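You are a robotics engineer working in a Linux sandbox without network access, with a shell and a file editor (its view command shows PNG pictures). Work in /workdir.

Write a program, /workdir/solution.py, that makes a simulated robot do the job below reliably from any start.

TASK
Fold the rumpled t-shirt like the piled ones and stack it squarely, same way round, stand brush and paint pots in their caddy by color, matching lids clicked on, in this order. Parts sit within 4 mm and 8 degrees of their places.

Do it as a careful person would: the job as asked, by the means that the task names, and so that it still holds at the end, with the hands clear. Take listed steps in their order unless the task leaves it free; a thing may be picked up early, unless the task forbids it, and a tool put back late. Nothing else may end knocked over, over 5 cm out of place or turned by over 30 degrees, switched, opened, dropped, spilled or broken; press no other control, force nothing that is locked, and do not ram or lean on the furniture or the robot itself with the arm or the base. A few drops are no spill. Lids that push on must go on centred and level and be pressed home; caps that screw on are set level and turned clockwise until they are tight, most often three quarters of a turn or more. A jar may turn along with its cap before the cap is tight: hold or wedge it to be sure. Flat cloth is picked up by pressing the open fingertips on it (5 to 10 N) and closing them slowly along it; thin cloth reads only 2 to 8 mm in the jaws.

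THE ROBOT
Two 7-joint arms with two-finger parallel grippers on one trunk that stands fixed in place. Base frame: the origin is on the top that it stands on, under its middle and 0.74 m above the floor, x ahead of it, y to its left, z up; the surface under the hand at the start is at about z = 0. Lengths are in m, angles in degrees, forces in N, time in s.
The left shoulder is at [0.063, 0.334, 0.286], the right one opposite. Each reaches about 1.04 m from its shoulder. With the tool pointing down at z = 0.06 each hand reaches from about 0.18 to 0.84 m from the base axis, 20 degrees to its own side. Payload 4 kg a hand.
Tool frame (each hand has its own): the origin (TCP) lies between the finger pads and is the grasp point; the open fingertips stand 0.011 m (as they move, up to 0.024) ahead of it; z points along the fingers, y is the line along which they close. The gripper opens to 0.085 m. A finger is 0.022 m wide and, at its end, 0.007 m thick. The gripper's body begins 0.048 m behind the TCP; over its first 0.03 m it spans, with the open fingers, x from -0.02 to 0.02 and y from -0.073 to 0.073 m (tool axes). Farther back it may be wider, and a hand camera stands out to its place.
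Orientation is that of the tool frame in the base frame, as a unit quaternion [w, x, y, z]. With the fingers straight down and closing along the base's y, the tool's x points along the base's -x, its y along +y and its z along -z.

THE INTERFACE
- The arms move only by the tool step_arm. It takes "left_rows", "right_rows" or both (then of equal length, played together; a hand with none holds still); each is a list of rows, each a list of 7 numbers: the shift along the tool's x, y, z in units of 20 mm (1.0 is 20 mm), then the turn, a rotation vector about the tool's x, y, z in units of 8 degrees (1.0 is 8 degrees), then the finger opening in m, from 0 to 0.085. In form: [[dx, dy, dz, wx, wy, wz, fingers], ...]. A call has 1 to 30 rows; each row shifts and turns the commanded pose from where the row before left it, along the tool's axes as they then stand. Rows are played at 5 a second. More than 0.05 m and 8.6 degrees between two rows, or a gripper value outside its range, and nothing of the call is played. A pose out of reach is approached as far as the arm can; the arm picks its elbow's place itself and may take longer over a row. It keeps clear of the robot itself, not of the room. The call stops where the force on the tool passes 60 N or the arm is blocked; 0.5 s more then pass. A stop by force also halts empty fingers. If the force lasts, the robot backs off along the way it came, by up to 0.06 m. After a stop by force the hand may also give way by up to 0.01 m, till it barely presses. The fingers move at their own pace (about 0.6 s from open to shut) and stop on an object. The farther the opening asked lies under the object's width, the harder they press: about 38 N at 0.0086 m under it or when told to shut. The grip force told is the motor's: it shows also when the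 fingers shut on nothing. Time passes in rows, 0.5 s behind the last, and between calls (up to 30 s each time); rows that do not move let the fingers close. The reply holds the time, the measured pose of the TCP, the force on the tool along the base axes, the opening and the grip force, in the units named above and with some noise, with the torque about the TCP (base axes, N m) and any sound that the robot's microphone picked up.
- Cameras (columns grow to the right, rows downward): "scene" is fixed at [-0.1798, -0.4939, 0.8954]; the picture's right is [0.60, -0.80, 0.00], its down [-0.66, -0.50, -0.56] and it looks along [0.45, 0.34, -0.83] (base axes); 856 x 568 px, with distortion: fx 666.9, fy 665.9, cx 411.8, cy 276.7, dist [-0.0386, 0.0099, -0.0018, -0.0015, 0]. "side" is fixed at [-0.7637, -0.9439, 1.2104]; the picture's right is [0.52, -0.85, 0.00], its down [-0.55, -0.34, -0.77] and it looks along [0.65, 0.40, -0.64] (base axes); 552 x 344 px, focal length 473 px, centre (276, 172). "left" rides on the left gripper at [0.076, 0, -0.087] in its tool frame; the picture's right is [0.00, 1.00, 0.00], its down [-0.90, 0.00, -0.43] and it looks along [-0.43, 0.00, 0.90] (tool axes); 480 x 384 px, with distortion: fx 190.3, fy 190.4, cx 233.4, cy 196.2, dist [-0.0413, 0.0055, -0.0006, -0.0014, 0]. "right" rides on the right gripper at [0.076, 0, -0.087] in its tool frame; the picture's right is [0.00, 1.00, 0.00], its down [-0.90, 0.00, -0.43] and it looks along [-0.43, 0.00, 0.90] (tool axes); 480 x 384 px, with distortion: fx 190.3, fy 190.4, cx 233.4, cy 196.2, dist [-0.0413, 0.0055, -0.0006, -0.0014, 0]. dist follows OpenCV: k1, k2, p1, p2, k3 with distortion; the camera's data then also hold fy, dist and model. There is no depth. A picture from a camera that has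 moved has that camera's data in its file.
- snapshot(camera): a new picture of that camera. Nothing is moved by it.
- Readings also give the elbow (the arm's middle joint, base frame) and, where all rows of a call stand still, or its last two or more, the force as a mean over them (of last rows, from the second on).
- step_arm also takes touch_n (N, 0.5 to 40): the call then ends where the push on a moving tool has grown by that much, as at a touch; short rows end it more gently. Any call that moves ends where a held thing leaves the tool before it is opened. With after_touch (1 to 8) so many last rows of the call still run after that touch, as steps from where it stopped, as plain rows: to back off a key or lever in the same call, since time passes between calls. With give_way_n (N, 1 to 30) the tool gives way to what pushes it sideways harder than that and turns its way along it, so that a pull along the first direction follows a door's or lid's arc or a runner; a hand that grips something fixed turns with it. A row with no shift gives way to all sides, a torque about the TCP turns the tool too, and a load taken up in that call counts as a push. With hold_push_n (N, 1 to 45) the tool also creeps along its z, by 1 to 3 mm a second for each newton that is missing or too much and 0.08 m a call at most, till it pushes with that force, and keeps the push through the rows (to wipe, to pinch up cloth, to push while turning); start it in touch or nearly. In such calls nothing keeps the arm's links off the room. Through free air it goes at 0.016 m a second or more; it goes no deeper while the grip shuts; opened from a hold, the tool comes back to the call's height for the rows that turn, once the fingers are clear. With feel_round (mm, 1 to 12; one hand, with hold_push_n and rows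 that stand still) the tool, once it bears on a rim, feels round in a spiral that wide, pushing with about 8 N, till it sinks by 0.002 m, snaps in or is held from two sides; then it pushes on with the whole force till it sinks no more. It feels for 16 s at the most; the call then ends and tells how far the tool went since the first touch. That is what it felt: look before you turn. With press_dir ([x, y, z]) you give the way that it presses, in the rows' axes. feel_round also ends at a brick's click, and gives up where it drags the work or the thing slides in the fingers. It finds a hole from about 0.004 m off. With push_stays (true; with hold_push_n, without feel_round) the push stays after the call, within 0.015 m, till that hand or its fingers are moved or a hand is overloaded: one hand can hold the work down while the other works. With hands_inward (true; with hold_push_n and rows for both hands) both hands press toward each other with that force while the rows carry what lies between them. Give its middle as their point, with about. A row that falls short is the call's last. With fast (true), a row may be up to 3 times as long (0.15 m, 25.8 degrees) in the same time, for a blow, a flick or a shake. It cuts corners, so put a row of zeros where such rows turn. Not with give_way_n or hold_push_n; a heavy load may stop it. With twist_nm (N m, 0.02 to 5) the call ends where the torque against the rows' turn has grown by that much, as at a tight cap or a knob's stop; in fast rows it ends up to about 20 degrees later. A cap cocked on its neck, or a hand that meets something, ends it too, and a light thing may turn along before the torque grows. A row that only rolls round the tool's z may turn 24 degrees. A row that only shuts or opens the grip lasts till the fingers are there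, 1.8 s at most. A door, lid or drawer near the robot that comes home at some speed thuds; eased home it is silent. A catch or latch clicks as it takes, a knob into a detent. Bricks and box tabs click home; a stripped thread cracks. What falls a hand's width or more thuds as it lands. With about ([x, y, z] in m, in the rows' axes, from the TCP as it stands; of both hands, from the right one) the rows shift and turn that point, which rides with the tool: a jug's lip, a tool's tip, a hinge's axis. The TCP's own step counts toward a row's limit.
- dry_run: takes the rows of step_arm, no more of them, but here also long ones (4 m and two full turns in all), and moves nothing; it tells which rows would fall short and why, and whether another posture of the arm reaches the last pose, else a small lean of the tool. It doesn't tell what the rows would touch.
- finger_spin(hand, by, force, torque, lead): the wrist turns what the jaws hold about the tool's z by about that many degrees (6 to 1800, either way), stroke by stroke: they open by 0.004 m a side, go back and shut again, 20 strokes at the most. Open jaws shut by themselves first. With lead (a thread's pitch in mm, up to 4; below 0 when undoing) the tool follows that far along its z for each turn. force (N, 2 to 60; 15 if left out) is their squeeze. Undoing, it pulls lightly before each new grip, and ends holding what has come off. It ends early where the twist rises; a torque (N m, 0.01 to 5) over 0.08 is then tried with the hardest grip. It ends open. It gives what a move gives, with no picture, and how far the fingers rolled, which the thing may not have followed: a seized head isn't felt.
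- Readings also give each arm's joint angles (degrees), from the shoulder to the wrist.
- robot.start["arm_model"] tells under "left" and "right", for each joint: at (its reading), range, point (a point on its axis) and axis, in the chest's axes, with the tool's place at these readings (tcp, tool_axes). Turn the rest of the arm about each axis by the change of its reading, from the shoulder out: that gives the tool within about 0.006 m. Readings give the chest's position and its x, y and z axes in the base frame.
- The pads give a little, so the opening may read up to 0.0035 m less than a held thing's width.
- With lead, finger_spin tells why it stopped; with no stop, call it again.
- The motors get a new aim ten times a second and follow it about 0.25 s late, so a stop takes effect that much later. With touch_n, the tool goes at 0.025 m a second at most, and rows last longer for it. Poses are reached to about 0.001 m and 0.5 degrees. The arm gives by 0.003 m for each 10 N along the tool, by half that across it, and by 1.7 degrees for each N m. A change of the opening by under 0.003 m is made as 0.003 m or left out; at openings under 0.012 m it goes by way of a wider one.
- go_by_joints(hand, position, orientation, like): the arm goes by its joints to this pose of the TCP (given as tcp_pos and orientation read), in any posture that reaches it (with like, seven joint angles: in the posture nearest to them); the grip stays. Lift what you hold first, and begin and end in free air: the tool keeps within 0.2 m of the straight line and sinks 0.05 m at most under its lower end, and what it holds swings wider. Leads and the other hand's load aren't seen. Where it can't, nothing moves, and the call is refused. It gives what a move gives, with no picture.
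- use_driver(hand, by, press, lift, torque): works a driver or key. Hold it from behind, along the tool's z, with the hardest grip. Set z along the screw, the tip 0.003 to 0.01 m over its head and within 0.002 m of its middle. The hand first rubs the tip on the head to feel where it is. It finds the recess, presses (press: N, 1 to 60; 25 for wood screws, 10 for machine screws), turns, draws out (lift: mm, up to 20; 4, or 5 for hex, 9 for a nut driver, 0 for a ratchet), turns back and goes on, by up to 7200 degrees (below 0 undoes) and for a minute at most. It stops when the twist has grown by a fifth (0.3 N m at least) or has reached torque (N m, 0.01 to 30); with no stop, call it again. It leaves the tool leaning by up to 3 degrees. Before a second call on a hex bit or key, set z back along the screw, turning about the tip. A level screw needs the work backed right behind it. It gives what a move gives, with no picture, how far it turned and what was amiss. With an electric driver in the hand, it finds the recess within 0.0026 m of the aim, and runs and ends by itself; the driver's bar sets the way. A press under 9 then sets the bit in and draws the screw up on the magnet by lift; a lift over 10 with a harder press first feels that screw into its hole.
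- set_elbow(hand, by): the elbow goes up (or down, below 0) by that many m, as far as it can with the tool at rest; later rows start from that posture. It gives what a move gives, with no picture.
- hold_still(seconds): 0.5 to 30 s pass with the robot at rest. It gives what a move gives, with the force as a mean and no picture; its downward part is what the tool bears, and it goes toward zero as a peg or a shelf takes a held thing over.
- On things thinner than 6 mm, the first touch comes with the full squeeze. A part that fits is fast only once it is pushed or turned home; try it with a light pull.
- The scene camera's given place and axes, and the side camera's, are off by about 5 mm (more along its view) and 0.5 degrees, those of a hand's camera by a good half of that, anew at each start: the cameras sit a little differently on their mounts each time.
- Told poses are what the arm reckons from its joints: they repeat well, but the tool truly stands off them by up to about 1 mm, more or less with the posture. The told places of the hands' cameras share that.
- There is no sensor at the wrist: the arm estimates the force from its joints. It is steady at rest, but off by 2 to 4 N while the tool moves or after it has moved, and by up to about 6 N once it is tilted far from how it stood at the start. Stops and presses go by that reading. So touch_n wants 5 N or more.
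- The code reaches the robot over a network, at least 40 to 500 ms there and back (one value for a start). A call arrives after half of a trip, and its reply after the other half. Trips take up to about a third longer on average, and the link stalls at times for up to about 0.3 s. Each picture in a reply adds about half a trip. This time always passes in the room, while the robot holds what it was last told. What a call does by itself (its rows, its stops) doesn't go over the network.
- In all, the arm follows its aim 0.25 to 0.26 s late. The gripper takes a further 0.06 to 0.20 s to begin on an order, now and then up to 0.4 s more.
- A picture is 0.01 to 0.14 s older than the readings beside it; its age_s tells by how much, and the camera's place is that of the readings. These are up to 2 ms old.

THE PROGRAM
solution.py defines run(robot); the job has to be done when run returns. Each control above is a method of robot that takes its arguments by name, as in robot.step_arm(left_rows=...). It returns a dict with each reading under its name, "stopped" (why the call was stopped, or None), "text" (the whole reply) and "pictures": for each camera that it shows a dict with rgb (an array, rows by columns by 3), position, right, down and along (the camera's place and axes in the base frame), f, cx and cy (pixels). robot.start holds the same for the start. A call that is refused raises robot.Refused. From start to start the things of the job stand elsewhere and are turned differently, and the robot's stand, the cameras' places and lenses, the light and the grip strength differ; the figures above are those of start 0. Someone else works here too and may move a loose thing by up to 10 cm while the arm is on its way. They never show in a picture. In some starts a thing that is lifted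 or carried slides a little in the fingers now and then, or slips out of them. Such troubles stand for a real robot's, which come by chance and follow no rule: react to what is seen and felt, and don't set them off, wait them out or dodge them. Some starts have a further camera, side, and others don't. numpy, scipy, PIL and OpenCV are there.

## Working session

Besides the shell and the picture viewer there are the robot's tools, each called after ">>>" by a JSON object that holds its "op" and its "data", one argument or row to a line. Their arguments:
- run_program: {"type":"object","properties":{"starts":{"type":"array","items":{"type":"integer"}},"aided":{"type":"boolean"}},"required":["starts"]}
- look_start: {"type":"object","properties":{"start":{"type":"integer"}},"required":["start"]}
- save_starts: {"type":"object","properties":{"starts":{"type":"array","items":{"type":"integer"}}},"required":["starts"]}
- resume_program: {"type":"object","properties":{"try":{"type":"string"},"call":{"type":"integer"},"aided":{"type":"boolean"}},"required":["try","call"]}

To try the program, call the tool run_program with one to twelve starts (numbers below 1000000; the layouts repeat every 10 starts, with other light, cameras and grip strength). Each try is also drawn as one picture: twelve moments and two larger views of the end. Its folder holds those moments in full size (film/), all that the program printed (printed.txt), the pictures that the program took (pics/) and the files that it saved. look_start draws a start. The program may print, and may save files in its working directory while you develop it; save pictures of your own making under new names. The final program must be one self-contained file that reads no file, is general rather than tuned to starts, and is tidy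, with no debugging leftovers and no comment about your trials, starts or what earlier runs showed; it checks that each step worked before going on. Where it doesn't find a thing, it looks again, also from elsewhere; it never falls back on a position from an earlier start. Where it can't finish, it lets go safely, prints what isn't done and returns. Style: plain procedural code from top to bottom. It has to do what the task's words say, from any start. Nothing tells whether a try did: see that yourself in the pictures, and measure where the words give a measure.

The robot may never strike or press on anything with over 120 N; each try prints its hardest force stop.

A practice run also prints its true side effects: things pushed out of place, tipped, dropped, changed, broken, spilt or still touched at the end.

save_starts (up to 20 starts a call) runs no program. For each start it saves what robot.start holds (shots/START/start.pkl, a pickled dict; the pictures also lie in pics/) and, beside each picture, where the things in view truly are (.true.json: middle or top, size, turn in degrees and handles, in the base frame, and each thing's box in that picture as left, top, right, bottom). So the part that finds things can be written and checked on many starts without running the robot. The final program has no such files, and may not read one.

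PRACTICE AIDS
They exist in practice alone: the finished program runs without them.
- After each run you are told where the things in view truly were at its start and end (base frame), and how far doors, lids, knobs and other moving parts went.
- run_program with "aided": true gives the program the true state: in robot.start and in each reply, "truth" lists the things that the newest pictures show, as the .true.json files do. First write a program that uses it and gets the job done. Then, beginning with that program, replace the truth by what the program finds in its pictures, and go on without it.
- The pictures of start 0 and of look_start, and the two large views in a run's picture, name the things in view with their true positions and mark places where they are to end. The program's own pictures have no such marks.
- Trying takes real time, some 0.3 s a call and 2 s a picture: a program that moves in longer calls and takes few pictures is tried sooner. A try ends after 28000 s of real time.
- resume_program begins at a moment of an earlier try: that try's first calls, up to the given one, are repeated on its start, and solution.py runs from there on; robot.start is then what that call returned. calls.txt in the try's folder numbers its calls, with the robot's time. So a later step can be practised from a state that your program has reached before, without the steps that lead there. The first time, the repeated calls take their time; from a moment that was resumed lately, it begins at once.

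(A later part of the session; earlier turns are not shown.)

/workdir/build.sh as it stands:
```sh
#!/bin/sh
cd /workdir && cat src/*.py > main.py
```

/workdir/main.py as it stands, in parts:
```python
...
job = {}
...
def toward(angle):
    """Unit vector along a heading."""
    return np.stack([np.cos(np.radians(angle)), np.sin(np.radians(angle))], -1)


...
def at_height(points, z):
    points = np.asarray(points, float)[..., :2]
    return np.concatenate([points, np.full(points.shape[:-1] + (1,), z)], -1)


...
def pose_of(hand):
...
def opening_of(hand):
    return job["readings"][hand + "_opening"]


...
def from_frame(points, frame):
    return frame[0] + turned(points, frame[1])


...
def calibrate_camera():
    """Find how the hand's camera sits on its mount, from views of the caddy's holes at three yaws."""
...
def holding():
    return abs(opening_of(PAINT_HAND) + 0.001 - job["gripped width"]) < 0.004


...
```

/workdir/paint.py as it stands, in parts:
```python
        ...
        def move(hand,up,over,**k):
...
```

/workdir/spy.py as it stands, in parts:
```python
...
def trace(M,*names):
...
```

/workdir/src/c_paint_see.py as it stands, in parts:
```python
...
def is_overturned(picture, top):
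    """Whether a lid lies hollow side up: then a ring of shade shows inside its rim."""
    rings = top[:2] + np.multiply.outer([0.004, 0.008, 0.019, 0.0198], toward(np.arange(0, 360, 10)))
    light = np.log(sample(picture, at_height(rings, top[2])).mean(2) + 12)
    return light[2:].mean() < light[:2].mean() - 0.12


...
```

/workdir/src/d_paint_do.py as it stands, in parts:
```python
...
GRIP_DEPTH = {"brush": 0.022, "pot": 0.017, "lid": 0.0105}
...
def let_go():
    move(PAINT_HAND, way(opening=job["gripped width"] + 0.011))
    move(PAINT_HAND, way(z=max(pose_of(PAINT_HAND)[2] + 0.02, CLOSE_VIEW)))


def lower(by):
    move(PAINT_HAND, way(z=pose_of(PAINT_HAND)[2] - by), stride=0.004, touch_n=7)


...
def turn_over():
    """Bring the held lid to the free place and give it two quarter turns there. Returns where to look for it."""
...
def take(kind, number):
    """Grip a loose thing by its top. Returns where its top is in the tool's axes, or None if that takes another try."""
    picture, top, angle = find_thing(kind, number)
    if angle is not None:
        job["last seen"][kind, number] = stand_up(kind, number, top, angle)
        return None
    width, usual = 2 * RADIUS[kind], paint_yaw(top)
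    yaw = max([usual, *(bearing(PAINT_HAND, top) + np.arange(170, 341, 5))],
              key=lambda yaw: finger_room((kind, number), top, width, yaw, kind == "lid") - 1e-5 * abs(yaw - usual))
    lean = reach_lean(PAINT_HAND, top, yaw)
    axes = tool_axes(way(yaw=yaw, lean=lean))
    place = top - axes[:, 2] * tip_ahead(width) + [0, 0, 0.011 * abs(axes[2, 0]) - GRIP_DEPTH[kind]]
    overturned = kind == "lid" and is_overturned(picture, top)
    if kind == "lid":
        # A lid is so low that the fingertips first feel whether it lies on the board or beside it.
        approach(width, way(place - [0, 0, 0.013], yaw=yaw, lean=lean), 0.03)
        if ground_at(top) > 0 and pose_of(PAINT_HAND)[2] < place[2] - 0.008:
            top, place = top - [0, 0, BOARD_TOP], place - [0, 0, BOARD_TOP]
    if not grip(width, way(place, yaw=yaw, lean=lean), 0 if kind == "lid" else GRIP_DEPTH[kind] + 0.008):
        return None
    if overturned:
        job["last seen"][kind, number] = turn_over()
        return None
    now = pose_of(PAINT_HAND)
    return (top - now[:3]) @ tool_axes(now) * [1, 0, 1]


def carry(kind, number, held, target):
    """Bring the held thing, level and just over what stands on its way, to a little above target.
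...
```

```bash
cd /workdir; python3 - <<'E'
p='src/d_paint_do.py'
s=open(p).read()
a='''    overturned = kind == "lid" and is_overturned(picture, top)
    if kind == "lid":'''
assert a in s
s=s.replace(a,'''    overturned = kind == "lid" and is_overturned(picture, top)
    if kind == "lid":''')
s=s.replace('''0 if kind == "lid" else GRIP_DEPTH[kind] + 0.008):''','''GRIP_DEPTH[kind] + 0.008):''')
open(p,'w').write(s)
E
./build.sh; cat >> paint.py <<'E'
trace(M,'turn_over','is_overturned')
def flipper(number,to=None):
    """dev: before the lids are done, turn one over (and lay it at a place in the caddy's axes)"""
    real=M.close_pots
    def close():
        M.take('lid',number); job['last seen']['lid',number]=M.turn_over()
        if to is not None:
            test=M.is_overturned; M.is_overturned=lambda *a: False
            held=M.take('lid',number); M.is_overturned=test
            M.carry('lid',number,held,at_height(from_frame(to,job['caddy']),0.008)); M.lower(0.03); M.let_go()
        log('FLIPPED',number); real()
    M.close_pots=close
E
cat > solution.py <<'E'
exec(open('/workdir/paint.py').read())
def VARY(n):
    d={190:(0,),194:(1,),195:(2,(-0.03,-0.09)),198:(0,(-0.19,-0.12)),202:(1,(-0.17,-0.02))}.get(n)
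    if d: flipper(*d)
E
```

```text
(no output)
```

>>> {"op": "run_program", "data": {
  "starts": [193,190,194,195,198,202]
}}

```text
start 193: the program ran to its end; ended at 217 s after 143 calls; force stops 0; side effects: none; picture: runs/057_start193/film.png
truly, at the start (base frame, m): purple t-shirt middle [0.14, -0.169, 0.032], its own corners (two of the hem, then the upper outer ends) [[0.094, -0.251, 0.004], [0.162, -0.201, 0.001], [0.242, -0.167, 0.003], [0.052, -0.134, 0.009]], the middle of its top edge [0.165, -0.082, 0.01], 22% lying open; orange paint pot middle [0.364, -0.506, 0.028], turned -45.0 degrees; black paint pot middle [0.415, -0.556, 0.028], turned -45.0 degrees; green paint pot middle [0.313, -0.455, 0.028], turned -45.0 degrees; stencil brush middle [0.272, -0.598, 0.042], turned -45.0 degrees; orange pot lid middle [0.37, -0.607, 0.012], turned -45.0 degrees; black pot lid middle [0.262, -0.5, 0.012], turned -45.0 degrees; green pot lid middle [0.316, -0.554, 0.012], turned -45.0 degrees; paint caddy middle [0.428, -0.442, 0.018], turned -45.0 degrees; paint board middle [0.357, -0.513, 0.003], turned -45.0 degrees; orange napkin middle [0.737, -0.219, 0.014], its own corners [[0.801, -0.228, 0.001], [0.782, -0.136, 0.004], [0.633, -0.237, 0.001], [0.773, -0.329, 0.001]], 34% lying open
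truly, at the end (base frame, m): purple t-shirt middle [0.14, -0.169, 0.032], its own corners (two of the hem, then the upper outer ends) [[0.094, -0.251, 0.004], [0.162, -0.201, 0.001], [0.242, -0.167, 0.003], [0.052, -0.134, 0.009]], the middle of its top edge [0.165, -0.082, 0.01], 22% lying open; orange paint pot middle [0.381, -0.383, 0.034], turned -46.0 degrees; black paint pot middle [0.421, -0.423, 0.034], turned -48.0 degrees; green paint pot middle [0.461, -0.462, 0.034], turned -45.0 degrees; stencil brush middle [0.495, -0.497, 0.046], turned -45.0 degrees; orange pot lid middle [0.381, -0.383, 0.055], turned -48.0 degrees; black pot lid middle [0.421, -0.423, 0.055], turned -51.0 degrees; green pot lid middle [0.461, -0.462, 0.055], turned -46.0 degrees; paint caddy middle [0.43, -0.441, 0.018], turned -45.0 degrees; paint board middle [0.358, -0.513, 0.003], turned -45.0 degrees

start 190: the program ran to its end; ended at 390 s after 232 calls; force stops 0; side effects: none; picture: runs/057_start190/film.png
truly, at the start (base frame, m): purple t-shirt middle [0.14, -0.099, 0.032], its own corners (two of the hem, then the upper outer ends) [[0.094, -0.18, 0.004], [0.162, -0.13, 0.001], [0.242, -0.096, 0.003], [0.052, -0.063, 0.009]], the middle of its top edge [0.165, -0.012, 0.01], 22% lying open; orange paint pot middle [0.364, -0.435, 0.028], turned -45.0 degrees; black paint pot middle [0.415, -0.486, 0.028], turned -45.0 degrees; green paint pot middle [0.313, -0.384, 0.028], turned -45.0 degrees; stencil brush middle [0.272, -0.527, 0.042], turned -45.0 degrees; orange pot lid middle [0.37, -0.537, 0.012], turned -45.0 degrees; black pot lid middle [0.262, -0.429, 0.012], turned -45.0 degrees; green pot lid middle [0.316, -0.483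, 0.012], turned -45.0 degrees; paint board middle [0.357, -0.442, 0.003], turned -45.0 degrees; paint caddy middle [0.428, -0.371, 0.018], turned -45.0 degrees
truly, at the end (base frame, m): purple t-shirt middle [0.14, -0.099, 0.032], its own corners (two of the hem, then the upper outer ends) [[0.094, -0.18, 0.004], [0.162, -0.13, 0.001], [0.242, -0.096, 0.003], [0.052, -0.063, 0.009]], the middle of its top edge [0.165, -0.012, 0.01], 22% lying open; orange paint pot middle [0.379, -0.313, 0.034], turned -45.0 degrees; black paint pot middle [0.419, -0.353, 0.034], turned 6.0 degrees; green paint pot middle [0.459, -0.393, 0.034], turned -7.0 degrees; stencil brush middle [0.492, -0.427, 0.046], turned -46.0 degrees; orange pot lid middle [0.379, -0.313, 0.055], turned -60.0 degrees; black pot lid middle [0.419, -0.353, 0.055], turned -40.0 degrees; green pot lid middle [0.459, -0.393, 0.055], turned -40.0 degrees; paint caddy middle [0.428, -0.371, 0.018], turned -45.0 degrees; paint board middle [0.357, -0.442, 0.003], turned -45.0 degrees; orange napkin middle [0.737, -0.148, 0.014], its own corners [[0.801, -0.157, 0.001], [0.782, -0.065, 0.004], [0.633, -0.167, 0.001], [0.773, -0.258, 0.001]], 34% lying open

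start 194: the program ran to its end; ended at 192 s after 126 calls; force stops 0; side effects: none; picture: runs/057_start194/film.png
truly, at the start (base frame, m): purple t-shirt middle [0.14, -0.169, 0.032], its own corners (two of the hem, then the upper outer ends) [[0.094, -0.251, 0.004], [0.162, -0.201, 0.001], [0.242, -0.167, 0.003], [0.052, -0.134, 0.009]], the middle of its top edge [0.165, -0.082, 0.01], 22% lying open; orange paint pot middle [0.364, -0.506, 0.028], turned -45.0 degrees; black paint pot middle [0.415, -0.556, 0.028], turned -45.0 degrees; green paint pot middle [0.313, -0.455, 0.028], turned -45.0 degrees; stencil brush middle [0.272, -0.598, 0.042], turned -45.0 degrees; orange pot lid middle [0.37, -0.607, 0.012], turned -45.0 degrees; black pot lid middle [0.262, -0.5, 0.012], turned -45.0 degrees; green pot lid middle [0.316, -0.554, 0.012], turned -45.0 degrees; paint caddy middle [0.428, -0.442, 0.018], turned -45.0 degrees; paint board middle [0.357, -0.513, 0.003], turned -45.0 degrees
truly, at the end (base frame, m): purple t-shirt middle [0.14, -0.169, 0.032], its own corners (two of the hem, then the upper outer ends) [[0.094, -0.251, 0.004], [0.162, -0.201, 0.001], [0.243, -0.167, 0.001], [0.052, -0.134, 0.009]], the middle of its top edge [0.165, -0.082, 0.01], 22% lying open; orange paint pot middle [0.379, -0.385, 0.034], turned -45.0 degrees; black paint pot middle [0.418, -0.424, 0.034], turned -45.0 degrees; green paint pot middle [0.457, -0.464, 0.034], turned -50.0 degrees; stencil brush middle [0.493, -0.499, 0.046], turned -45.0 degrees; orange pot lid middle [0.379, -0.385, 0.055], turned -46.0 degrees; black pot lid middle [0.248, -0.172, 0.01], turned 6.0 degrees; green pot lid middle [0.316, -0.554, 0.012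], turned -45.0 degrees; orange napkin middle [0.737, -0.219, 0.014], its own corners [[0.801, -0.228, 0.001], [0.782, -0.136, 0.004], [0.633, -0.237, 0.001], [0.773, -0.329, 0.001]], 34% lying open; paint caddy middle [0.428, -0.442, 0.018], turned -45.0 degrees; folded purple t-shirt middle [-0.064, 0.188, 0.03], turned -52.0 degrees; folded purple t-shirt middle [-0.063, 0.194, 0.01], turned -54.0 degrees
Stopped: a lid is not to be seen. Not done: click the lids on.

start 195: the program ran to its end; ended at 293 s after 189 calls; force stops 0; side effects: none; picture: runs/057_start195/film.png
truly, at the start (base frame, m): purple t-shirt middle [0.14, -0.099, 0.032], its own corners (two of the hem, then the upper outer ends) [[0.094, -0.18, 0.004], [0.162, -0.13, 0.001], [0.242, -0.096, 0.003], [0.052, -0.063, 0.009]], the middle of its top edge [0.165, -0.012, 0.01], 22% lying open; orange paint pot middle [0.364, -0.435, 0.028], turned -45.0 degrees; black paint pot middle [0.415, -0.486, 0.028], turned -45.0 degrees; green paint pot middle [0.313, -0.384, 0.028], turned -45.0 degrees; stencil brush middle [0.272, -0.527, 0.042], turned -45.0 degrees; orange pot lid middle [0.37, -0.537, 0.012], turned -45.0 degrees; black pot lid middle [0.262, -0.429, 0.012], turned -45.0 degrees; green pot lid middle [0.316, -0.483, 0.012], turned -45.0 degrees; paint board middle [0.357, -0.442, 0.003], turned -45.0 degrees
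truly, at the end (base frame, m): purple t-shirt middle [0.14, -0.099, 0.032], its own corners (two of the hem, then the upper outer ends) [[0.094, -0.18, 0.004], [0.162, -0.13, 0.001], [0.242, -0.096, 0.003], [0.052, -0.063, 0.009]], the middle of its top edge [0.165, -0.012, 0.01], 22% lying open; orange paint pot middle [0.38, -0.314, 0.034], turned -43.0 degrees; black paint pot middle [0.419, -0.354, 0.034], turned -44.0 degrees; green paint pot middle [0.459, -0.394, 0.034], turned -45.0 degrees; stencil brush middle [0.494, -0.428, 0.046], turned -46.0 degrees; orange pot lid middle [0.38, -0.314, 0.055], turned -41.0 degrees; black pot lid middle [0.419, -0.354, 0.055], turned -41.0 degrees; green pot lid middle [0.459, -0.394, 0.055], turned -39.0 degrees; paint caddy middle [0.429, -0.372, 0.018], turned -45.0 degrees; paint board middle [0.358, -0.442, 0.003], turned -45.0 degrees; folded purple t-shirt middle [-0.093, 0.192, 0.03], turned -69.0 degrees

start 198: the program ran to its end; ended at 359 s after 202 calls; force stops 0; side effects: none; picture: runs/057_start198/film.png
truly, at the start (base frame, m): purple t-shirt middle [0.14, -0.099, 0.032], its own corners (two of the hem, then the upper outer ends) [[0.094, -0.18, 0.004], [0.162, -0.13, 0.001], [0.242, -0.096, 0.003], [0.052, -0.063, 0.009]], the middle of its top edge [0.165, -0.012, 0.01], 22% lying open; orange paint pot middle [0.364, -0.435, 0.028], turned -45.0 degrees; black paint pot middle [0.415, -0.486, 0.028], turned -45.0 degrees; green paint pot middle [0.313, -0.384, 0.028], turned -45.0 degrees; stencil brush middle [0.272, -0.527, 0.042], turned -45.0 degrees; orange pot lid middle [0.37, -0.537, 0.012], turned -45.0 degrees; black pot lid middle [0.262, -0.429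, 0.012], turned -45.0 degrees; green pot lid middle [0.316, -0.483, 0.012], turned -45.0 degrees; paint caddy middle [0.428, -0.371, 0.018], turned -45.0 degrees; paint board middle [0.357, -0.442, 0.003], turned -45.0 degrees
truly, at the end (base frame, m): purple t-shirt middle [0.14, -0.099, 0.032], its own corners (two of the hem, then the upper outer ends) [[0.094, -0.18, 0.004], [0.162, -0.13, 0.001], [0.242, -0.096, 0.003], [0.052, -0.063, 0.009]], the middle of its top edge [0.165, -0.012, 0.01], 22% lying open; orange paint pot middle [0.382, -0.313, 0.034], turned -43.0 degrees; black paint pot middle [0.421, -0.353, 0.034], turned -44.0 degrees; green paint pot middle [0.461, -0.393, 0.034], turned -43.0 degrees; stencil brush middle [0.495, -0.429, 0.046], turned -46.0 degrees; orange pot lid middle [0.382, -0.313, 0.055], turned -40.0 degrees; black pot lid middle [0.421, -0.353, 0.055], turned -41.0 degrees; green pot lid middle [0.461, -0.393, 0.055], turned -41.0 degrees; paint caddy middle [0.43, -0.371, 0.018], turned -45.0 degrees; paint board middle [0.358, -0.442, 0.003], turned -45.0 degrees; orange napkin middle [0.737, -0.148, 0.014], its own corners [[0.801, -0.157, 0.001], [0.782, -0.065, 0.004], [0.633, -0.167, 0.001], [0.773, -0.258, 0.001]], 34% lying open

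start 202: the program ran to its end; ended at 365 s after 206 calls; force stops 0; side effects: none; picture: runs/057_start202/film.png
truly, at the start (base frame, m): purple t-shirt middle [0.069, -0.169, 0.032], its own corners (two of the hem, then the upper outer ends) [[0.023, -0.251, 0.004], [0.091, -0.201, 0.001], [0.172, -0.167, 0.003], [-0.018, -0.134, 0.009]], the middle of its top edge [0.094, -0.082, 0.01], 22% lying open; orange paint pot middle [0.293, -0.506, 0.028], turned -45.0 degrees; black paint pot middle [0.344, -0.556, 0.028], turned -45.0 degrees; green paint pot middle [0.243, -0.455, 0.028], turned -45.0 degrees; stencil brush middle [0.202, -0.598, 0.042], turned -45.0 degrees; orange pot lid middle [0.299, -0.607, 0.012], turned -45.0 degrees; black pot lid middle [0.192, -0.5, 0.012], turned -45.0 degrees; green pot lid middle [0.245, -0.554, 0.012], turned -45.0 degrees; orange napkin middle [0.666, -0.219, 0.014], its own corners [[0.731, -0.228, 0.001], [0.711, -0.136, 0.004], [0.562, -0.237, 0.001], [0.702, -0.329, 0.001]], 34% lying open; paint board middle [0.286, -0.513, 0.003], turned -45.0 degrees
truly, at the end (base frame, m): purple t-shirt middle [0.069, -0.169, 0.032], its own corners (two of the hem, then the upper outer ends) [[0.023, -0.251, 0.004], [0.091, -0.201, 0.001], [0.172, -0.167, 0.003], [-0.018, -0.134, 0.009]], the middle of its top edge [0.094, -0.082, 0.01], 22% lying open; orange paint pot middle [0.308, -0.386, 0.034], turned -45.0 degrees; black paint pot middle [0.348, -0.425, 0.034], turned -45.0 degrees; green paint pot middle [0.387, -0.464, 0.034], turned -46.0 degrees; stencil brush middle [0.422, -0.499, 0.046], turned -44.0 degrees; orange pot lid middle [0.308, -0.386, 0.055], turned -45.0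 degrees; black pot lid middle [0.348, -0.425, 0.055], turned -47.0 degrees; green pot lid middle [0.387, -0.464, 0.055], turned -45.0 degrees; paint caddy middle [0.358, -0.443, 0.018], turned -45.0 degrees; paint board middle [0.287, -0.513, 0.003], turned -45.0 degrees; folded purple t-shirt middle [-0.094, 0.21, 0.03], turned -65.0 degrees
```

```bash
cd /workdir; for s in 193 190 195 198 202; do echo == $s; grep -E "OVERTURNED|TURN_OVER|FLIPPED|left the|SHORT|FIND_THING lid|TAKE lid|PUT_BACK|PRESS_LID|thud" runs/057_start$s/log.txt | cut -c1-150; done; echo; awk '/FIND_THING lid 1/ && !f {f=1} f' runs/057_start194/log.txt | head -30 | cut -c1-220
```

```text
== 193
FIND_THING lid 0 -> (<pic>, [ 0.371  -0.6067  0.018 ], None)
IS_OVERTURNED <pic> [ 0.371  -0.6067  0.018 ] -> False
TAKE lid 0 -> [0.0007 0.     0.0117]
FIND_THING lid 1 -> (<pic>, [ 0.2635 -0.4991  0.018 ], None)
IS_OVERTURNED <pic> [ 0.2635 -0.4991  0.018 ] -> False
TAKE lid 1 -> [0.0007 0.     0.0108]
FIND_THING lid 2 -> (<pic>, [ 0.3172 -0.5531  0.018 ], None)
IS_OVERTURNED <pic> [ 0.3172 -0.5531  0.018 ] -> False
TAKE lid 2 -> [ 0.0001 -0.      0.0114]
== 190
#83 t=128.5 rt=213  r[0.3413, -0.385, 0.1255] F[-2.8, -2.6, 0.0] o=0.0/17.8 q3=-28 ev=-0.17 STOP stopped in row 5 (right hand): the held thing left th
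PUT_BACK pot 2 [-0.0003  0.      0.0056] -> None
FIND_THING lid 0 -> (<pic>, [ 0.3689 -0.5365  0.018 ], None)
IS_OVERTURNED <pic> [ 0.3689 -0.5365  0.018 ] -> False
TAKE lid 0 -> [ 0.0006 -0.      0.0112]
TURN_OVER -> [ 0.461  -0.0764  0.012 ]
FLIPPED 0
FIND_THING lid 0 -> (<pic>, [ 0.4603 -0.0754  0.012 ], None)
IS_OVERTURNED <pic> [ 0.4603 -0.0754  0.012 ] -> True
TURN_OVER -> [ 0.461  -0.0764  0.012 ]
TAKE lid 0 -> None
FIND_THING lid 0 -> (<pic>, [ 0.4607 -0.0763  0.012 ], None)
IS_OVERTURNED <pic> [ 0.4607 -0.0763  0.012 ] -> False
TAKE lid 0 -> [ 0.0001 -0.      0.0109]
#162 t=279.8 rt=444  r[0.4265, -0.1728, 0.0929] F[-0.8, -1.4, -0.2] o=0.0/19.4 q3=-28 ev=-0.03 STOP stopped in row 8 (right hand): the held thing left
PUT_BACK lid 0 [ 0.0001 -0.      0.0109] -> None
FIND_THING lid 0 -> (<pic>, [ 0.4184 -0.149   0.018 ], None)
IS_OVERTURNED <pic> [ 0.4184 -0.149   0.018 ] -> False
TAKE lid 0 -> [0.0001 0.     0.0115]
FIND_THING lid 1 -> (<pic>, [ 0.2617 -0.4287  0.018 ], None)
IS_OVERTURNED <pic> [ 0.2617 -0.4287  0.018 ] -> False
TAKE lid 1 -> [ 0.0019 -0.      0.012 ]
FIND_THING lid 2 -> (<pic>, [ 0.3155 -0.4824  0.018 ], None)
IS_OVERTURNED <pic> [ 0.3155 -0.4824  0.018 ] -> False
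TAKE lid 2 -> [ 0.0001 -0.      0.0116]
== 195
FIND_THING lid 2 -> (<pic>, [ 0.3162 -0.484   0.018 ], None)
IS_OVERTURNED <pic> [ 0.3162 -0.484   0.018 ] -> False
TAKE lid 2 -> [ 0.     -0.      0.0112]
TURN_OVER -> [ 0.461  -0.0764  0.012 ]
FIND_THING lid 2 -> (<pic>, [ 0.4628 -0.0774  0.012 ], None)
TAKE lid 2 -> [ 0.0003 -0.      0.011 ]
FLIPPED 2
FIND_THING lid 0 -> (<pic>, [ 0.37   -0.5379  0.018 ], None)
IS_OVERTURNED <pic> [ 0.37   -0.5379  0.018 ] -> False
TAKE lid 0 -> [0.0001 0.     0.0117]
FIND_THING lid 1 -> (<pic>, [ 0.2623 -0.4302  0.018 ], None)
IS_OVERTURNED <pic> [ 0.2623 -0.4302  0.018 ] -> False
TAKE lid 1 -> [0.0009 0.     0.0126]
FIND_THING lid 2 -> (<pic>, [ 0.3414 -0.4165  0.018 ], None)
IS_OVERTURNED <pic> [ 0.3414 -0.4165  0.018 ] -> True
TURN_OVER -> [ 0.461  -0.0764  0.012 ]
TAKE lid 2 -> None
FIND_THING lid 2 -> (<pic>, [ 0.4616 -0.0776  0.012 ], None)
IS_OVERTURNED <pic> [ 0.4616 -0.0776  0.012 ] -> False
TAKE lid 2 -> [-0.0001 -0.      0.0113]
== 198
FIND_THING lid 0 -> (<pic>, [ 0.3703 -0.5362  0.018 ], None)
IS_OVERTURNED <pic> [ 0.3703 -0.5362  0.018 ] -> False
TAKE lid 0 -> [ 0.0002 -0.      0.0108]
TURN_OVER -> [ 0.4625 -0.0816  0.012 ]
FIND_THING lid 0 -> (<pic>, [ 0.4621 -0.0803  0.012 ], None)
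TAKE lid 0 -> [ 0.0006 -0.      0.0111]
#107 t=192.2 rt=317  r[0.2726, -0.2634, 0.0657] F[0.5, 0.4, -1.2] o=0.0455/38.5 q3=-21 ev=-0.08  ['right SHORT: row 13 (row 13: joint 4 at its end (1 
#108 t=193.2 rt=319  r[0.2717, -0.265, 0.0659] F[0.2, 1.0, -1.0] o=0.0455/38.1 q3=-28 ev=-0.09  ['right SHORT: row 1 (row 1: joint 4 at its end (1 is 
#109 t=194.3 rt=321  r[0.2701, -0.2664, 0.0661] F[-0.5, 0.0, -0.5] o=0.0455/38.2 q3=-41 ev=-0.11  ['right SHORT: row 1 (row 1: joint 4 at its end (1 i
#110 t=196.8 rt=326 {'touch_n': 7} r[0.2724, -0.2659, 0.0446] F[-1.1, -0.5, 0.2] o=0.0455/38.7 q3=-86 ev=-0.12  ['right SHORT: row 7 (row 7: joint 4 a
FLIPPED 0
FIND_THING lid 0 -> (<pic>, [ 0.272 -0.264  0.018], None)
IS_OVERTURNED <pic> [ 0.272 -0.264  0.018] -> True
TURN_OVER -> [ 0.4625 -0.0816  0.012 ]
TAKE lid 0 -> None
FIND_THING lid 0 -> (<pic>, [ 0.4638 -0.0824  0.012 ], None)
IS_OVERTURNED <pic> [ 0.4638 -0.0824  0.012 ] -> False
TAKE lid 0 -> [-0.0003 -0.      0.0109]
FIND_THING lid 1 -> (<pic>, [ 0.2633 -0.4294  0.018 ], None)
IS_OVERTURNED <pic> [ 0.2633 -0.4294  0.018 ] -> False
TAKE lid 1 -> [0.0014 0.     0.0125]
FIND_THING lid 2 -> (<pic>, [ 0.3171 -0.483   0.018 ], None)
IS_OVERTURNED <pic> [ 0.3171 -0.483   0.018 ] -> False
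TAKE lid 2 -> [0.0004 0.     0.0107]
== 202
FIND_THING lid 1 -> (<pic>, [ 0.1914 -0.4995  0.018 ], None)
IS_OVERTURNED <pic> [ 0.1914 -0.4995  0.018 ] -> False
TAKE lid 1 -> [ 0.0016 -0.      0.0131]
TURN_OVER -> [ 0.3932 -0.1442  0.012 ]
FIND_THING lid 1 -> (<pic>, [ 0.3934 -0.1439  0.012 ], None)
TAKE lid 1 -> [ 0.0004 -0.      0.0112]
#111 t=195.3 rt=315  r[0.2726, -0.28, 0.0661] F[0.2, -0.3, -1.6] o=0.046/26.2 q3=-37 ev=-0.11  ['right SHORT: row 10 (row 10: joint 4 at its end (1 is
#112 t=196.4 rt=317  r[0.2706, -0.2825, 0.0659] F[-0.3, 0.4, -1.6] o=0.046/25.3 q3=-54 ev=-0.13  ['right SHORT: row 1 (row 1: joint 4 at its end (1 is
#113 t=197.9 rt=320  r[0.2684, -0.2856, 0.0669] F[0.3, -0.7, 0.3] o=0.046/25.7 q3=-86 ev=-0.17  ['right SHORT: row 2 (row 2: joint 4 at its end (1 is 
#114 t=199.5 rt=323 {'touch_n': 7} r[0.2703, -0.2856, 0.0567] F[0.5, -1.2, -0.8] o=0.046/25.6 q3=-86 ev=-0.16  ['right SHORT: row 4 (row 4: joint 4 at
FLIPPED 1
FIND_THING lid 0 -> (<pic>, [ 0.2995 -0.6069  0.018 ], None)
IS_OVERTURNED <pic> [ 0.2995 -0.6069  0.018 ] -> False
TAKE lid 0 -> [ 0.0004 -0.      0.0116]
FIND_THING lid 1 -> (<pic>, [ 0.2671 -0.286   0.018 ], None)
IS_OVERTURNED <pic> [ 0.2671 -0.286   0.018 ] -> True
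TURN_OVER -> [ 0.3932 -0.1442  0.012 ]
TAKE lid 1 -> None
FIND_THING lid 1 -> (<pic>, [ 0.3933 -0.145   0.012 ], None)
IS_OVERTURNED <pic> [ 0.3933 -0.145   0.012 ] -> False
TAKE lid 1 -> [0.0003 0.     0.0109]
FIND_THING lid 2 -> (<pic>, [ 0.2457 -0.5535  0.018 ], None)
IS_OVERTURNED <pic> [ 0.2457 -0.5535  0.018 ] -> False
TAKE lid 2 -> [ 0.0002 -0.      0.0113]

FIND_THING lid 1 -> (<pic>, [ 0.2617 -0.4994  0.018 ], None)
IS_OVERTURNED <pic> [ 0.2617 -0.4994  0.018 ] -> False
#80 t=115.5 rt=192  r[0.2618, -0.499, 0.0468] F[0.1, 0.7, 0.0] o=0.0635/0.0 q3=-18 ev=-0.23  
#81 t=117.7 rt=196 {'touch_n': 9} r[0.2623, -0.4991, 0.0259] F[-0.7, 1.3, 7.6] o=0.0543/0.0 q3=-11 ev=-0.21 STOP stopped in row 7 (right hand): touch 
#82 t=118.8 rt=199  r[0.2608, -0.4993, 0.0454] F[-1.0, 1.2, -1.9] o=0.0631/0.2 q3=-18 ev=-0.23  
#83 t=120.3 rt=200 {'touch_n': 9} r[0.2613, -0.4997, 0.0286] F[0.1, -0.3, 0.9] o=0.0631/0.0 q3=-13 ev=-0.21  
#84 t=122.1 rt=204  r[0.2627, -0.4997, 0.0298] F[-0.6, 0.9, 0.6] o=0.0464/28.2 q3=-13 ev=-0.21  
GRIP 0.0470 [  0.2617  -0.4994   0.0291 294.5615  -0.       0.          nan] 0.0185 -> True
TAKE lid 1 -> [ 0.0008 -0.      0.0118]
#85 t=127.2 rt=223  r[0.4238, -0.1225, 0.128] F[-0.8, 0.2, -0.6] o=0.0217/2.1 q3=-37 ev=-0.02 STOP stopped in row 23 (right hand): the held thing left the tool 
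#86 t=128.5 rt=256  r[0.4237, -0.1222, 0.1279] F[-1.3, -0.2, -0.6] o=0.0585/0.0 q3=-37 ev=-0.02  
#87 t=129.5 rt=257  r[0.4235, -0.1223, 0.1483] F[0.0, -0.8, -3.1] o=0.0585/0.1 q3=-38 ev=-0.04  
#88 t=130.4 rt=258  r[0.4238, -0.122, 0.1482] F[-0.9, 0.0, -3.4] o=0.0585/0.2 q3=-38 ev=-0.03  
TURN_OVER -> [ 0.4313 -0.1061  0.012 ]
FLIPPED 1
#89 t=132.7 rt=261  r[0.395, -0.4236, 0.1357] F[-0.1, 0.9, -1.1] o=0.0585/0.1 q3=-37 ev=-0.19  
#90 snap right
TARGET_FOR lid 0 -> [ 0.3777 -0.3844  0.056 ]
#91 t=136.0 rt=266  r[0.3876, -0.645, 0.1363] F[-0.6, 0.0, -0.4] o=0.0585/0.1 q3=-34 ev=-0.28  
#92 snap right
FIND_THING lid 0 -> (<pic>, [ 0.3692 -0.607   0.018 ], None)
IS_OVERTURNED <pic> [ 0.3692 -0.607   0.018 ] -> False
#93 t=139.1 rt=271  r[0.3692, -0.6071, 0.0464] F[0.5, 1.6, -0.8] o=0.0631/0.1 q3=-28 ev=-0.27  
#94 t=141.3 rt=275 {'touch_n': 9} r[0.3695, -0.6076, 0.026] F[-0.6, 0.6, 1.2] o=0.0551/0.0 q3=-26 ev=-0.27 STOP stopped in row 7 (right hand): touch 
#95 t=142.4 rt=277  r[0.369, -0.6058, 0.0451] F[-0.5, 0.3, -1.3] o=0.0631/0.0 q3=-28 ev=-0.27  
#96 t=143.9 rt=279 {'touch_n': 9} r[0.3693, -0.6084, 0.0294] F[1.2, 0.9, 0.5] o=0.0631/0.1 q3=-26 ev=-0.27  
#97 t=145.5 rt=281  r[0.3689, -0.6067, 0.0295] F[1.2, 1.0, 0.0] o=0.0464/27.7 q3=-26 ev=-0.27  
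GRIP 0.0470 [  0.3692  -0.607    0.0291 294.5615   0.      -0.          nan] 0.0185 -> True
TAKE lid 0 -> [-0.0004  0.      0.0115]
#98 t=148.6 rt=286  r[0.3769, -0.3835, 0.093] F[0.4, -1.1, -0.4] o=0.0464/27.6 q3=-32 ev=-0.16  
```

```bash
cd /workdir; cat > solution.py <<'E'
exec(open('/workdir/paint.py').read())
def VARY(n):
    def fill():
        M.calibrate_camera()
        for number in (0,1,2):
            held=M.take('lid',number)
            if held is None: continue
            p=pose_of('right'); move('right',way(z=0.045)); M.lower(0.025); z0=pose_of('right')[2]
            for k in range(3):
                ok=move('right',way(z=0.045),*[way(p[:2]+toward(a)*0.02,z=0.06+0.01*(i%2)) for i,a in enumerate(range(0,2160,90))],way(p[:2],z=0.045),stride=0.04)
                if not ok or not M.holding(): log('LOST',number,k); break
            else:
                M.lower(0.025); log('CREEP',number,round(pose_of('right')[2]-z0,4),opening_of('right'))
            M.let_go()
    M.fill_caddy=fill; M.close_pots=lambda:None
E
```

```text
(no output)
```

>>> {"op": "run_program", "data": {
  "starts": [194,196,192]
}}

```text
start 194: the program ran to its end; ended at 139 s after 61 calls; force stops 0; side effects: none; picture: runs/058_start194/film.png
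truly, at the start (base frame, m): purple t-shirt middle [0.14, -0.169, 0.032], its own corners (two of the hem, then the upper outer ends) [[0.094, -0.251, 0.004], [0.162, -0.201, 0.001], [0.242, -0.167, 0.003], [0.052, -0.134, 0.009]], the middle of its top edge [0.165, -0.082, 0.01], 22% lying open; orange paint pot middle [0.364, -0.506, 0.028], turned -45.0 degrees; black paint pot middle [0.415, -0.556, 0.028], turned -45.0 degrees; green paint pot middle [0.313, -0.455, 0.028], turned -45.0 degrees; stencil brush middle [0.272, -0.598, 0.042], turned -45.0 degrees; orange pot lid middle [0.37, -0.607, 0.012], turned -45.0 degrees; black pot lid middle [0.262, -0.5, 0.012], turned -45.0 degrees; green pot lid middle [0.316, -0.554, 0.012], turned -45.0 degrees; paint caddy middle [0.428, -0.442, 0.018], turned -45.0 degrees; paint board middle [0.357, -0.513, 0.003], turned -45.0 degrees
truly, at the end (base frame, m): purple t-shirt middle [0.14, -0.169, 0.032], its own corners (two of the hem, then the upper outer ends) [[0.094, -0.251, 0.004], [0.162, -0.201, 0.001], [0.242, -0.167, 0.003], [0.052, -0.134, 0.009]], the middle of its top edge [0.165, -0.082, 0.01], 22% lying open; orange paint pot middle [0.364, -0.506, 0.028], turned -45.0 degrees; black paint pot middle [0.415, -0.557, 0.028], turned -45.0 degrees; green paint pot middle [0.313, -0.455, 0.028], turned -45.0 degrees; stencil brush middle [0.272, -0.598, 0.042], turned -45.0 degrees; orange pot lid middle [0.37, -0.607, 0.012], turned -45.0 degrees; black pot lid middle [0.262, -0.5, 0.012], turned -58.0 degrees; green pot lid middle [0.315, -0.555, 0.012], turned -45.0 degrees; paint board middle [0.357, -0.513, 0.003], turned -45.0 degrees; paint caddy middle [0.428, -0.442, 0.018], turned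 -45.0 degrees; folded purple t-shirt middle [-0.064, 0.188, 0.03], turned -52.0 degrees; folded purple t-shirt middle [-0.063, 0.194, 0.01], turned -54.0 degrees

start 196: the program ran to its end; ended at 133 s after 61 calls; force stops 0; side effects: none; picture: runs/058_start196/film.png
truly, at the start (base frame, m): purple t-shirt middle [0.175, -0.134, 0.032], its own corners (two of the hem, then the upper outer ends) [[0.129, -0.216, 0.004], [0.197, -0.165, 0.001], [0.278, -0.132, 0.003], [0.088, -0.099, 0.009]], the middle of its top edge [0.2, -0.047, 0.01], 22% lying open; orange paint pot middle [0.4, -0.47, 0.028], turned -45.0 degrees; black paint pot middle [0.45, -0.521, 0.028], turned -45.0 degrees; green paint pot middle [0.349, -0.419, 0.028], turned -45.0 degrees; stencil brush middle [0.308, -0.562, 0.042], turned -45.0 degrees; orange pot lid middle [0.405, -0.572, 0.012], turned -45.0 degrees; black pot lid middle [0.298, -0.465, 0.012], turned -45.0 degrees; green pot lid middle [0.351, -0.518, 0.012], turned -45.0 degrees; paint board middle [0.392, -0.477, 0.003], turned -45.0 degrees; paint caddy middle [0.463, -0.407, 0.018], turned -45.0 degrees; orange napkin middle [0.772, -0.183, 0.014], its own corners [[0.837, -0.192, 0.001], [0.817, -0.101, 0.004], [0.669, -0.202, 0.001], [0.808, -0.294, 0.001]], 34% lying open
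truly, at the end (base frame, m): purple t-shirt middle [0.175, -0.134, 0.032], its own corners (two of the hem, then the upper outer ends) [[0.129, -0.216, 0.004], [0.197, -0.165, 0.001], [0.278, -0.132, 0.003], [0.088, -0.099, 0.009]], the middle of its top edge [0.2, -0.047, 0.01], 22% lying open; orange paint pot middle [0.4, -0.47, 0.028], turned -45.0 degrees; black paint pot middle [0.45, -0.521, 0.028], turned -45.0 degrees; green paint pot middle [0.349, -0.419, 0.028], turned -45.0 degrees; stencil brush middle [0.349, -0.565, 0.014], turned 108.0 degrees; orange pot lid middle [0.405, -0.573, 0.012], turned -46.0 degrees; black pot lid middle [0.298, -0.464, 0.012], turned -45.0 degrees; green pot lid middle [0.352, -0.519, 0.012], turned -45.0 degrees; paint board middle [0.392, -0.477, 0.003], turned -45.0 degrees; paint caddy middle [0.463, -0.407, 0.018], turned -45.0 degrees

start 192: the program ran to its end; ended at 140 s after 61 calls; force stops 0; side effects: none; picture: runs/058_start192/film.png
truly, at the start (base frame, m): purple t-shirt middle [0.069, -0.169, 0.032], its own corners (two of the hem, then the upper outer ends) [[0.023, -0.251, 0.004], [0.091, -0.201, 0.001], [0.172, -0.167, 0.003], [-0.018, -0.134, 0.009]], the middle of its top edge [0.094, -0.082, 0.01], 22% lying open; orange paint pot middle [0.293, -0.506, 0.028], turned -45.0 degrees; black paint pot middle [0.344, -0.556, 0.028], turned -45.0 degrees; green paint pot middle [0.243, -0.455, 0.028], turned -45.0 degrees; stencil brush middle [0.202, -0.598, 0.042], turned -45.0 degrees; orange pot lid middle [0.299, -0.607, 0.012], turned -45.0 degrees; black pot lid middle [0.192, -0.5, 0.012], turned -45.0 degrees; green pot lid middle [0.245, -0.554, 0.012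], turned -45.0 degrees; orange napkin middle [0.666, -0.219, 0.014], its own corners [[0.731, -0.228, 0.001], [0.711, -0.136, 0.004], [0.562, -0.237, 0.001], [0.702, -0.329, 0.001]], 34% lying open
truly, at the end (base frame, m): purple t-shirt middle [0.069, -0.169, 0.032], its own corners (two of the hem, then the upper outer ends) [[0.023, -0.251, 0.004], [0.091, -0.201, 0.001], [0.172, -0.167, 0.003], [-0.018, -0.134, 0.009]], the middle of its top edge [0.094, -0.082, 0.01], 22% lying open; orange paint pot middle [0.293, -0.506, 0.028], turned -45.0 degrees; black paint pot middle [0.344, -0.557, 0.028], turned -45.0 degrees; green paint pot middle [0.243, -0.455, 0.028], turned -45.0 degrees; stencil brush middle [0.202, -0.598, 0.042], turned -45.0 degrees; orange pot lid middle [0.299, -0.607, 0.012], turned -45.0 degrees; black pot lid middle [0.193, -0.5, 0.012], turned -45.0 degrees; green pot lid middle [0.247, -0.554, 0.012], turned -45.0 degrees; paint board middle [0.286, -0.513, 0.003], turned -45.0 degrees; paint caddy middle [0.357, -0.442, 0.018], turned -45.0 degrees; folded purple t-shirt middle [-0.094, 0.21, 0.03], turned -65.0 degrees
```

```bash
cd /workdir; grep -E "CREEP|LOST|left the" runs/058_*/log.txt | cut -c1-220; echo; grep -H "left the" runs/0[0-5]*/log.txt | grep -v " l\[" | sed -E 's/runs\///; s/\/log.txt//; s/F\[[^]]*\]//; s/q3.*STOP//' | cut -c1-150 | tail -22
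```

```text
runs/058_start192/log.txt:CREEP 0 0.0001 0.0468
runs/058_start192/log.txt:CREEP 1 0.0 0.0473
runs/058_start192/log.txt:CREEP 2 0.0001 0.0468
runs/058_start194/log.txt:CREEP 0 -0.0002 0.0464
runs/058_start194/log.txt:CREEP 1 0.0022 0.046
runs/058_start194/log.txt:CREEP 2 0.0002 0.0467
runs/058_start196/log.txt:CREEP 0 0.0003 0.0461
runs/058_start196/log.txt:CREEP 1 -0.0002 0.0472
runs/058_start196/log.txt:CREEP 2 0.0001 0.0467

015_start6:#59 t=74.9 rt=125  r[0.4486, -0.5218, 0.0879]  o=0.0056/11.8 STOP stopped in row 3 (right hand): the held thing left the tool; the commande
017_start1:#43 t=64.3 rt=91  r[0.3429, -0.3535, 0.119]  o=0.0/29.3 STOP stopped in row 11 (right hand): the held thing left the tool; the commanded po
019_start2:#38 t=52.7 rt=82  r[0.3021, -0.4384, 0.1]  o=0.0/13.5 STOP stopped in row 5 (right hand): the held thing left the tool 
027_start45:#275 t=716.6 rt=3668  r[0.3716, -0.3686, 0.0999]  o=0.0/27.7  stopped in row 5 (right hand): the held thing left the tool 
045_start104:#116 t=252.4 rt=1179  r[0.4152, -0.5245, 0.1006]  o=0.0/17.9  stopped in row 4 (right hand): the held thing left the tool 
051_start154:#91 t=146.5 rt=197  r[0.4155, -0.4799, 0.1004]  o=0.0/24.0  stopped in row 6 (right hand): the held thing left the tool 
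052_start156:#61 t=96.4 rt=159  r[0.4697, -0.0838, 0.0829]  o=0.0/18.1  stopped in row 5 (right hand): the held thing left the tool ['the left upper a
052_start156:#110 t=164.1 rt=259  r[0.4506, -0.4813, 0.0997]  o=0.0008/2.8  stopped in row 4 (right hand): the held thing left the tool ['the left upp
052_start158:#83 t=123.1 rt=231  r[0.4165, -0.4249, 0.0994]  o=0.0/25.8  stopped in row 5 (right hand): the held thing left the tool 
052_start160:#58 t=80.7 rt=157  r[0.3701, -0.3941, 0.1]  o=0.0151/2.4  stopped in row 4 (right hand): the held thing left the tool 
053_start166:#71 t=98.2 rt=169  r[0.424, -0.4784, 0.1191]  o=0.0/34.0  stopped in row 5 (right hand): the held thing left the tool 
053_start169:#55 t=85.4 rt=140  r[0.3457, -0.4895, 0.1002]  o=0.0/22.6  stopped in row 6 (right hand): the held thing left the tool 
054_start168:#43 t=81.8 rt=125  r[0.4502, -0.1283, 0.1268]  o=0.0/28.3  stopped in row 5 (right hand): the held thing left the tool ['heard: thud']
055_start179:#133 t=280.7 rt=1895  r[0.2843, -0.46, 0.126]  o=0.0/26.9  stopped in row 5 (right hand): the held thing left the tool 
055_start187:#120 t=276.5 rt=1875  r[0.3445, -0.4969, 0.0997]  o=0.0/25.9  stopped in row 5 (right hand): the held thing left the tool 
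056_start193:#25 t=48.0 rt=70 {'touch_n': 7} r[0.4942, -0.4983, 0.106]  o=0.0/32.0  stopped in row 7 (right hand): the held thing left the tool 
056_start193:#123 t=194.6 rt=302  r[0.3994, -0.5014, 0.0986]  o=0.0029/2.8  stopped in row 8 (right hand): the held thing left the tool 
056_start193:#150 t=230.5 rt=353  r[0.1871, -0.472, 0.0312]  o=0.0056/28.5  stopped in row 1 (right hand): the held thing left the tool 
057_start190:#83 t=128.5 rt=213  r[0.3413, -0.385, 0.1255]  o=0.0/17.8  stopped in row 5 (right hand): the held thing left the tool 
057_start190:#162 t=279.8 rt=444  r[0.4265, -0.1728, 0.0929]  o=0.0/19.4  stopped in row 8 (right hand): the held thing left the tool 
057_start194:#85 t=127.2 rt=223  r[0.4238, -0.1225, 0.128]  o=0.0217/2.1  stopped in row 23 (right hand): the held thing left the tool 
```

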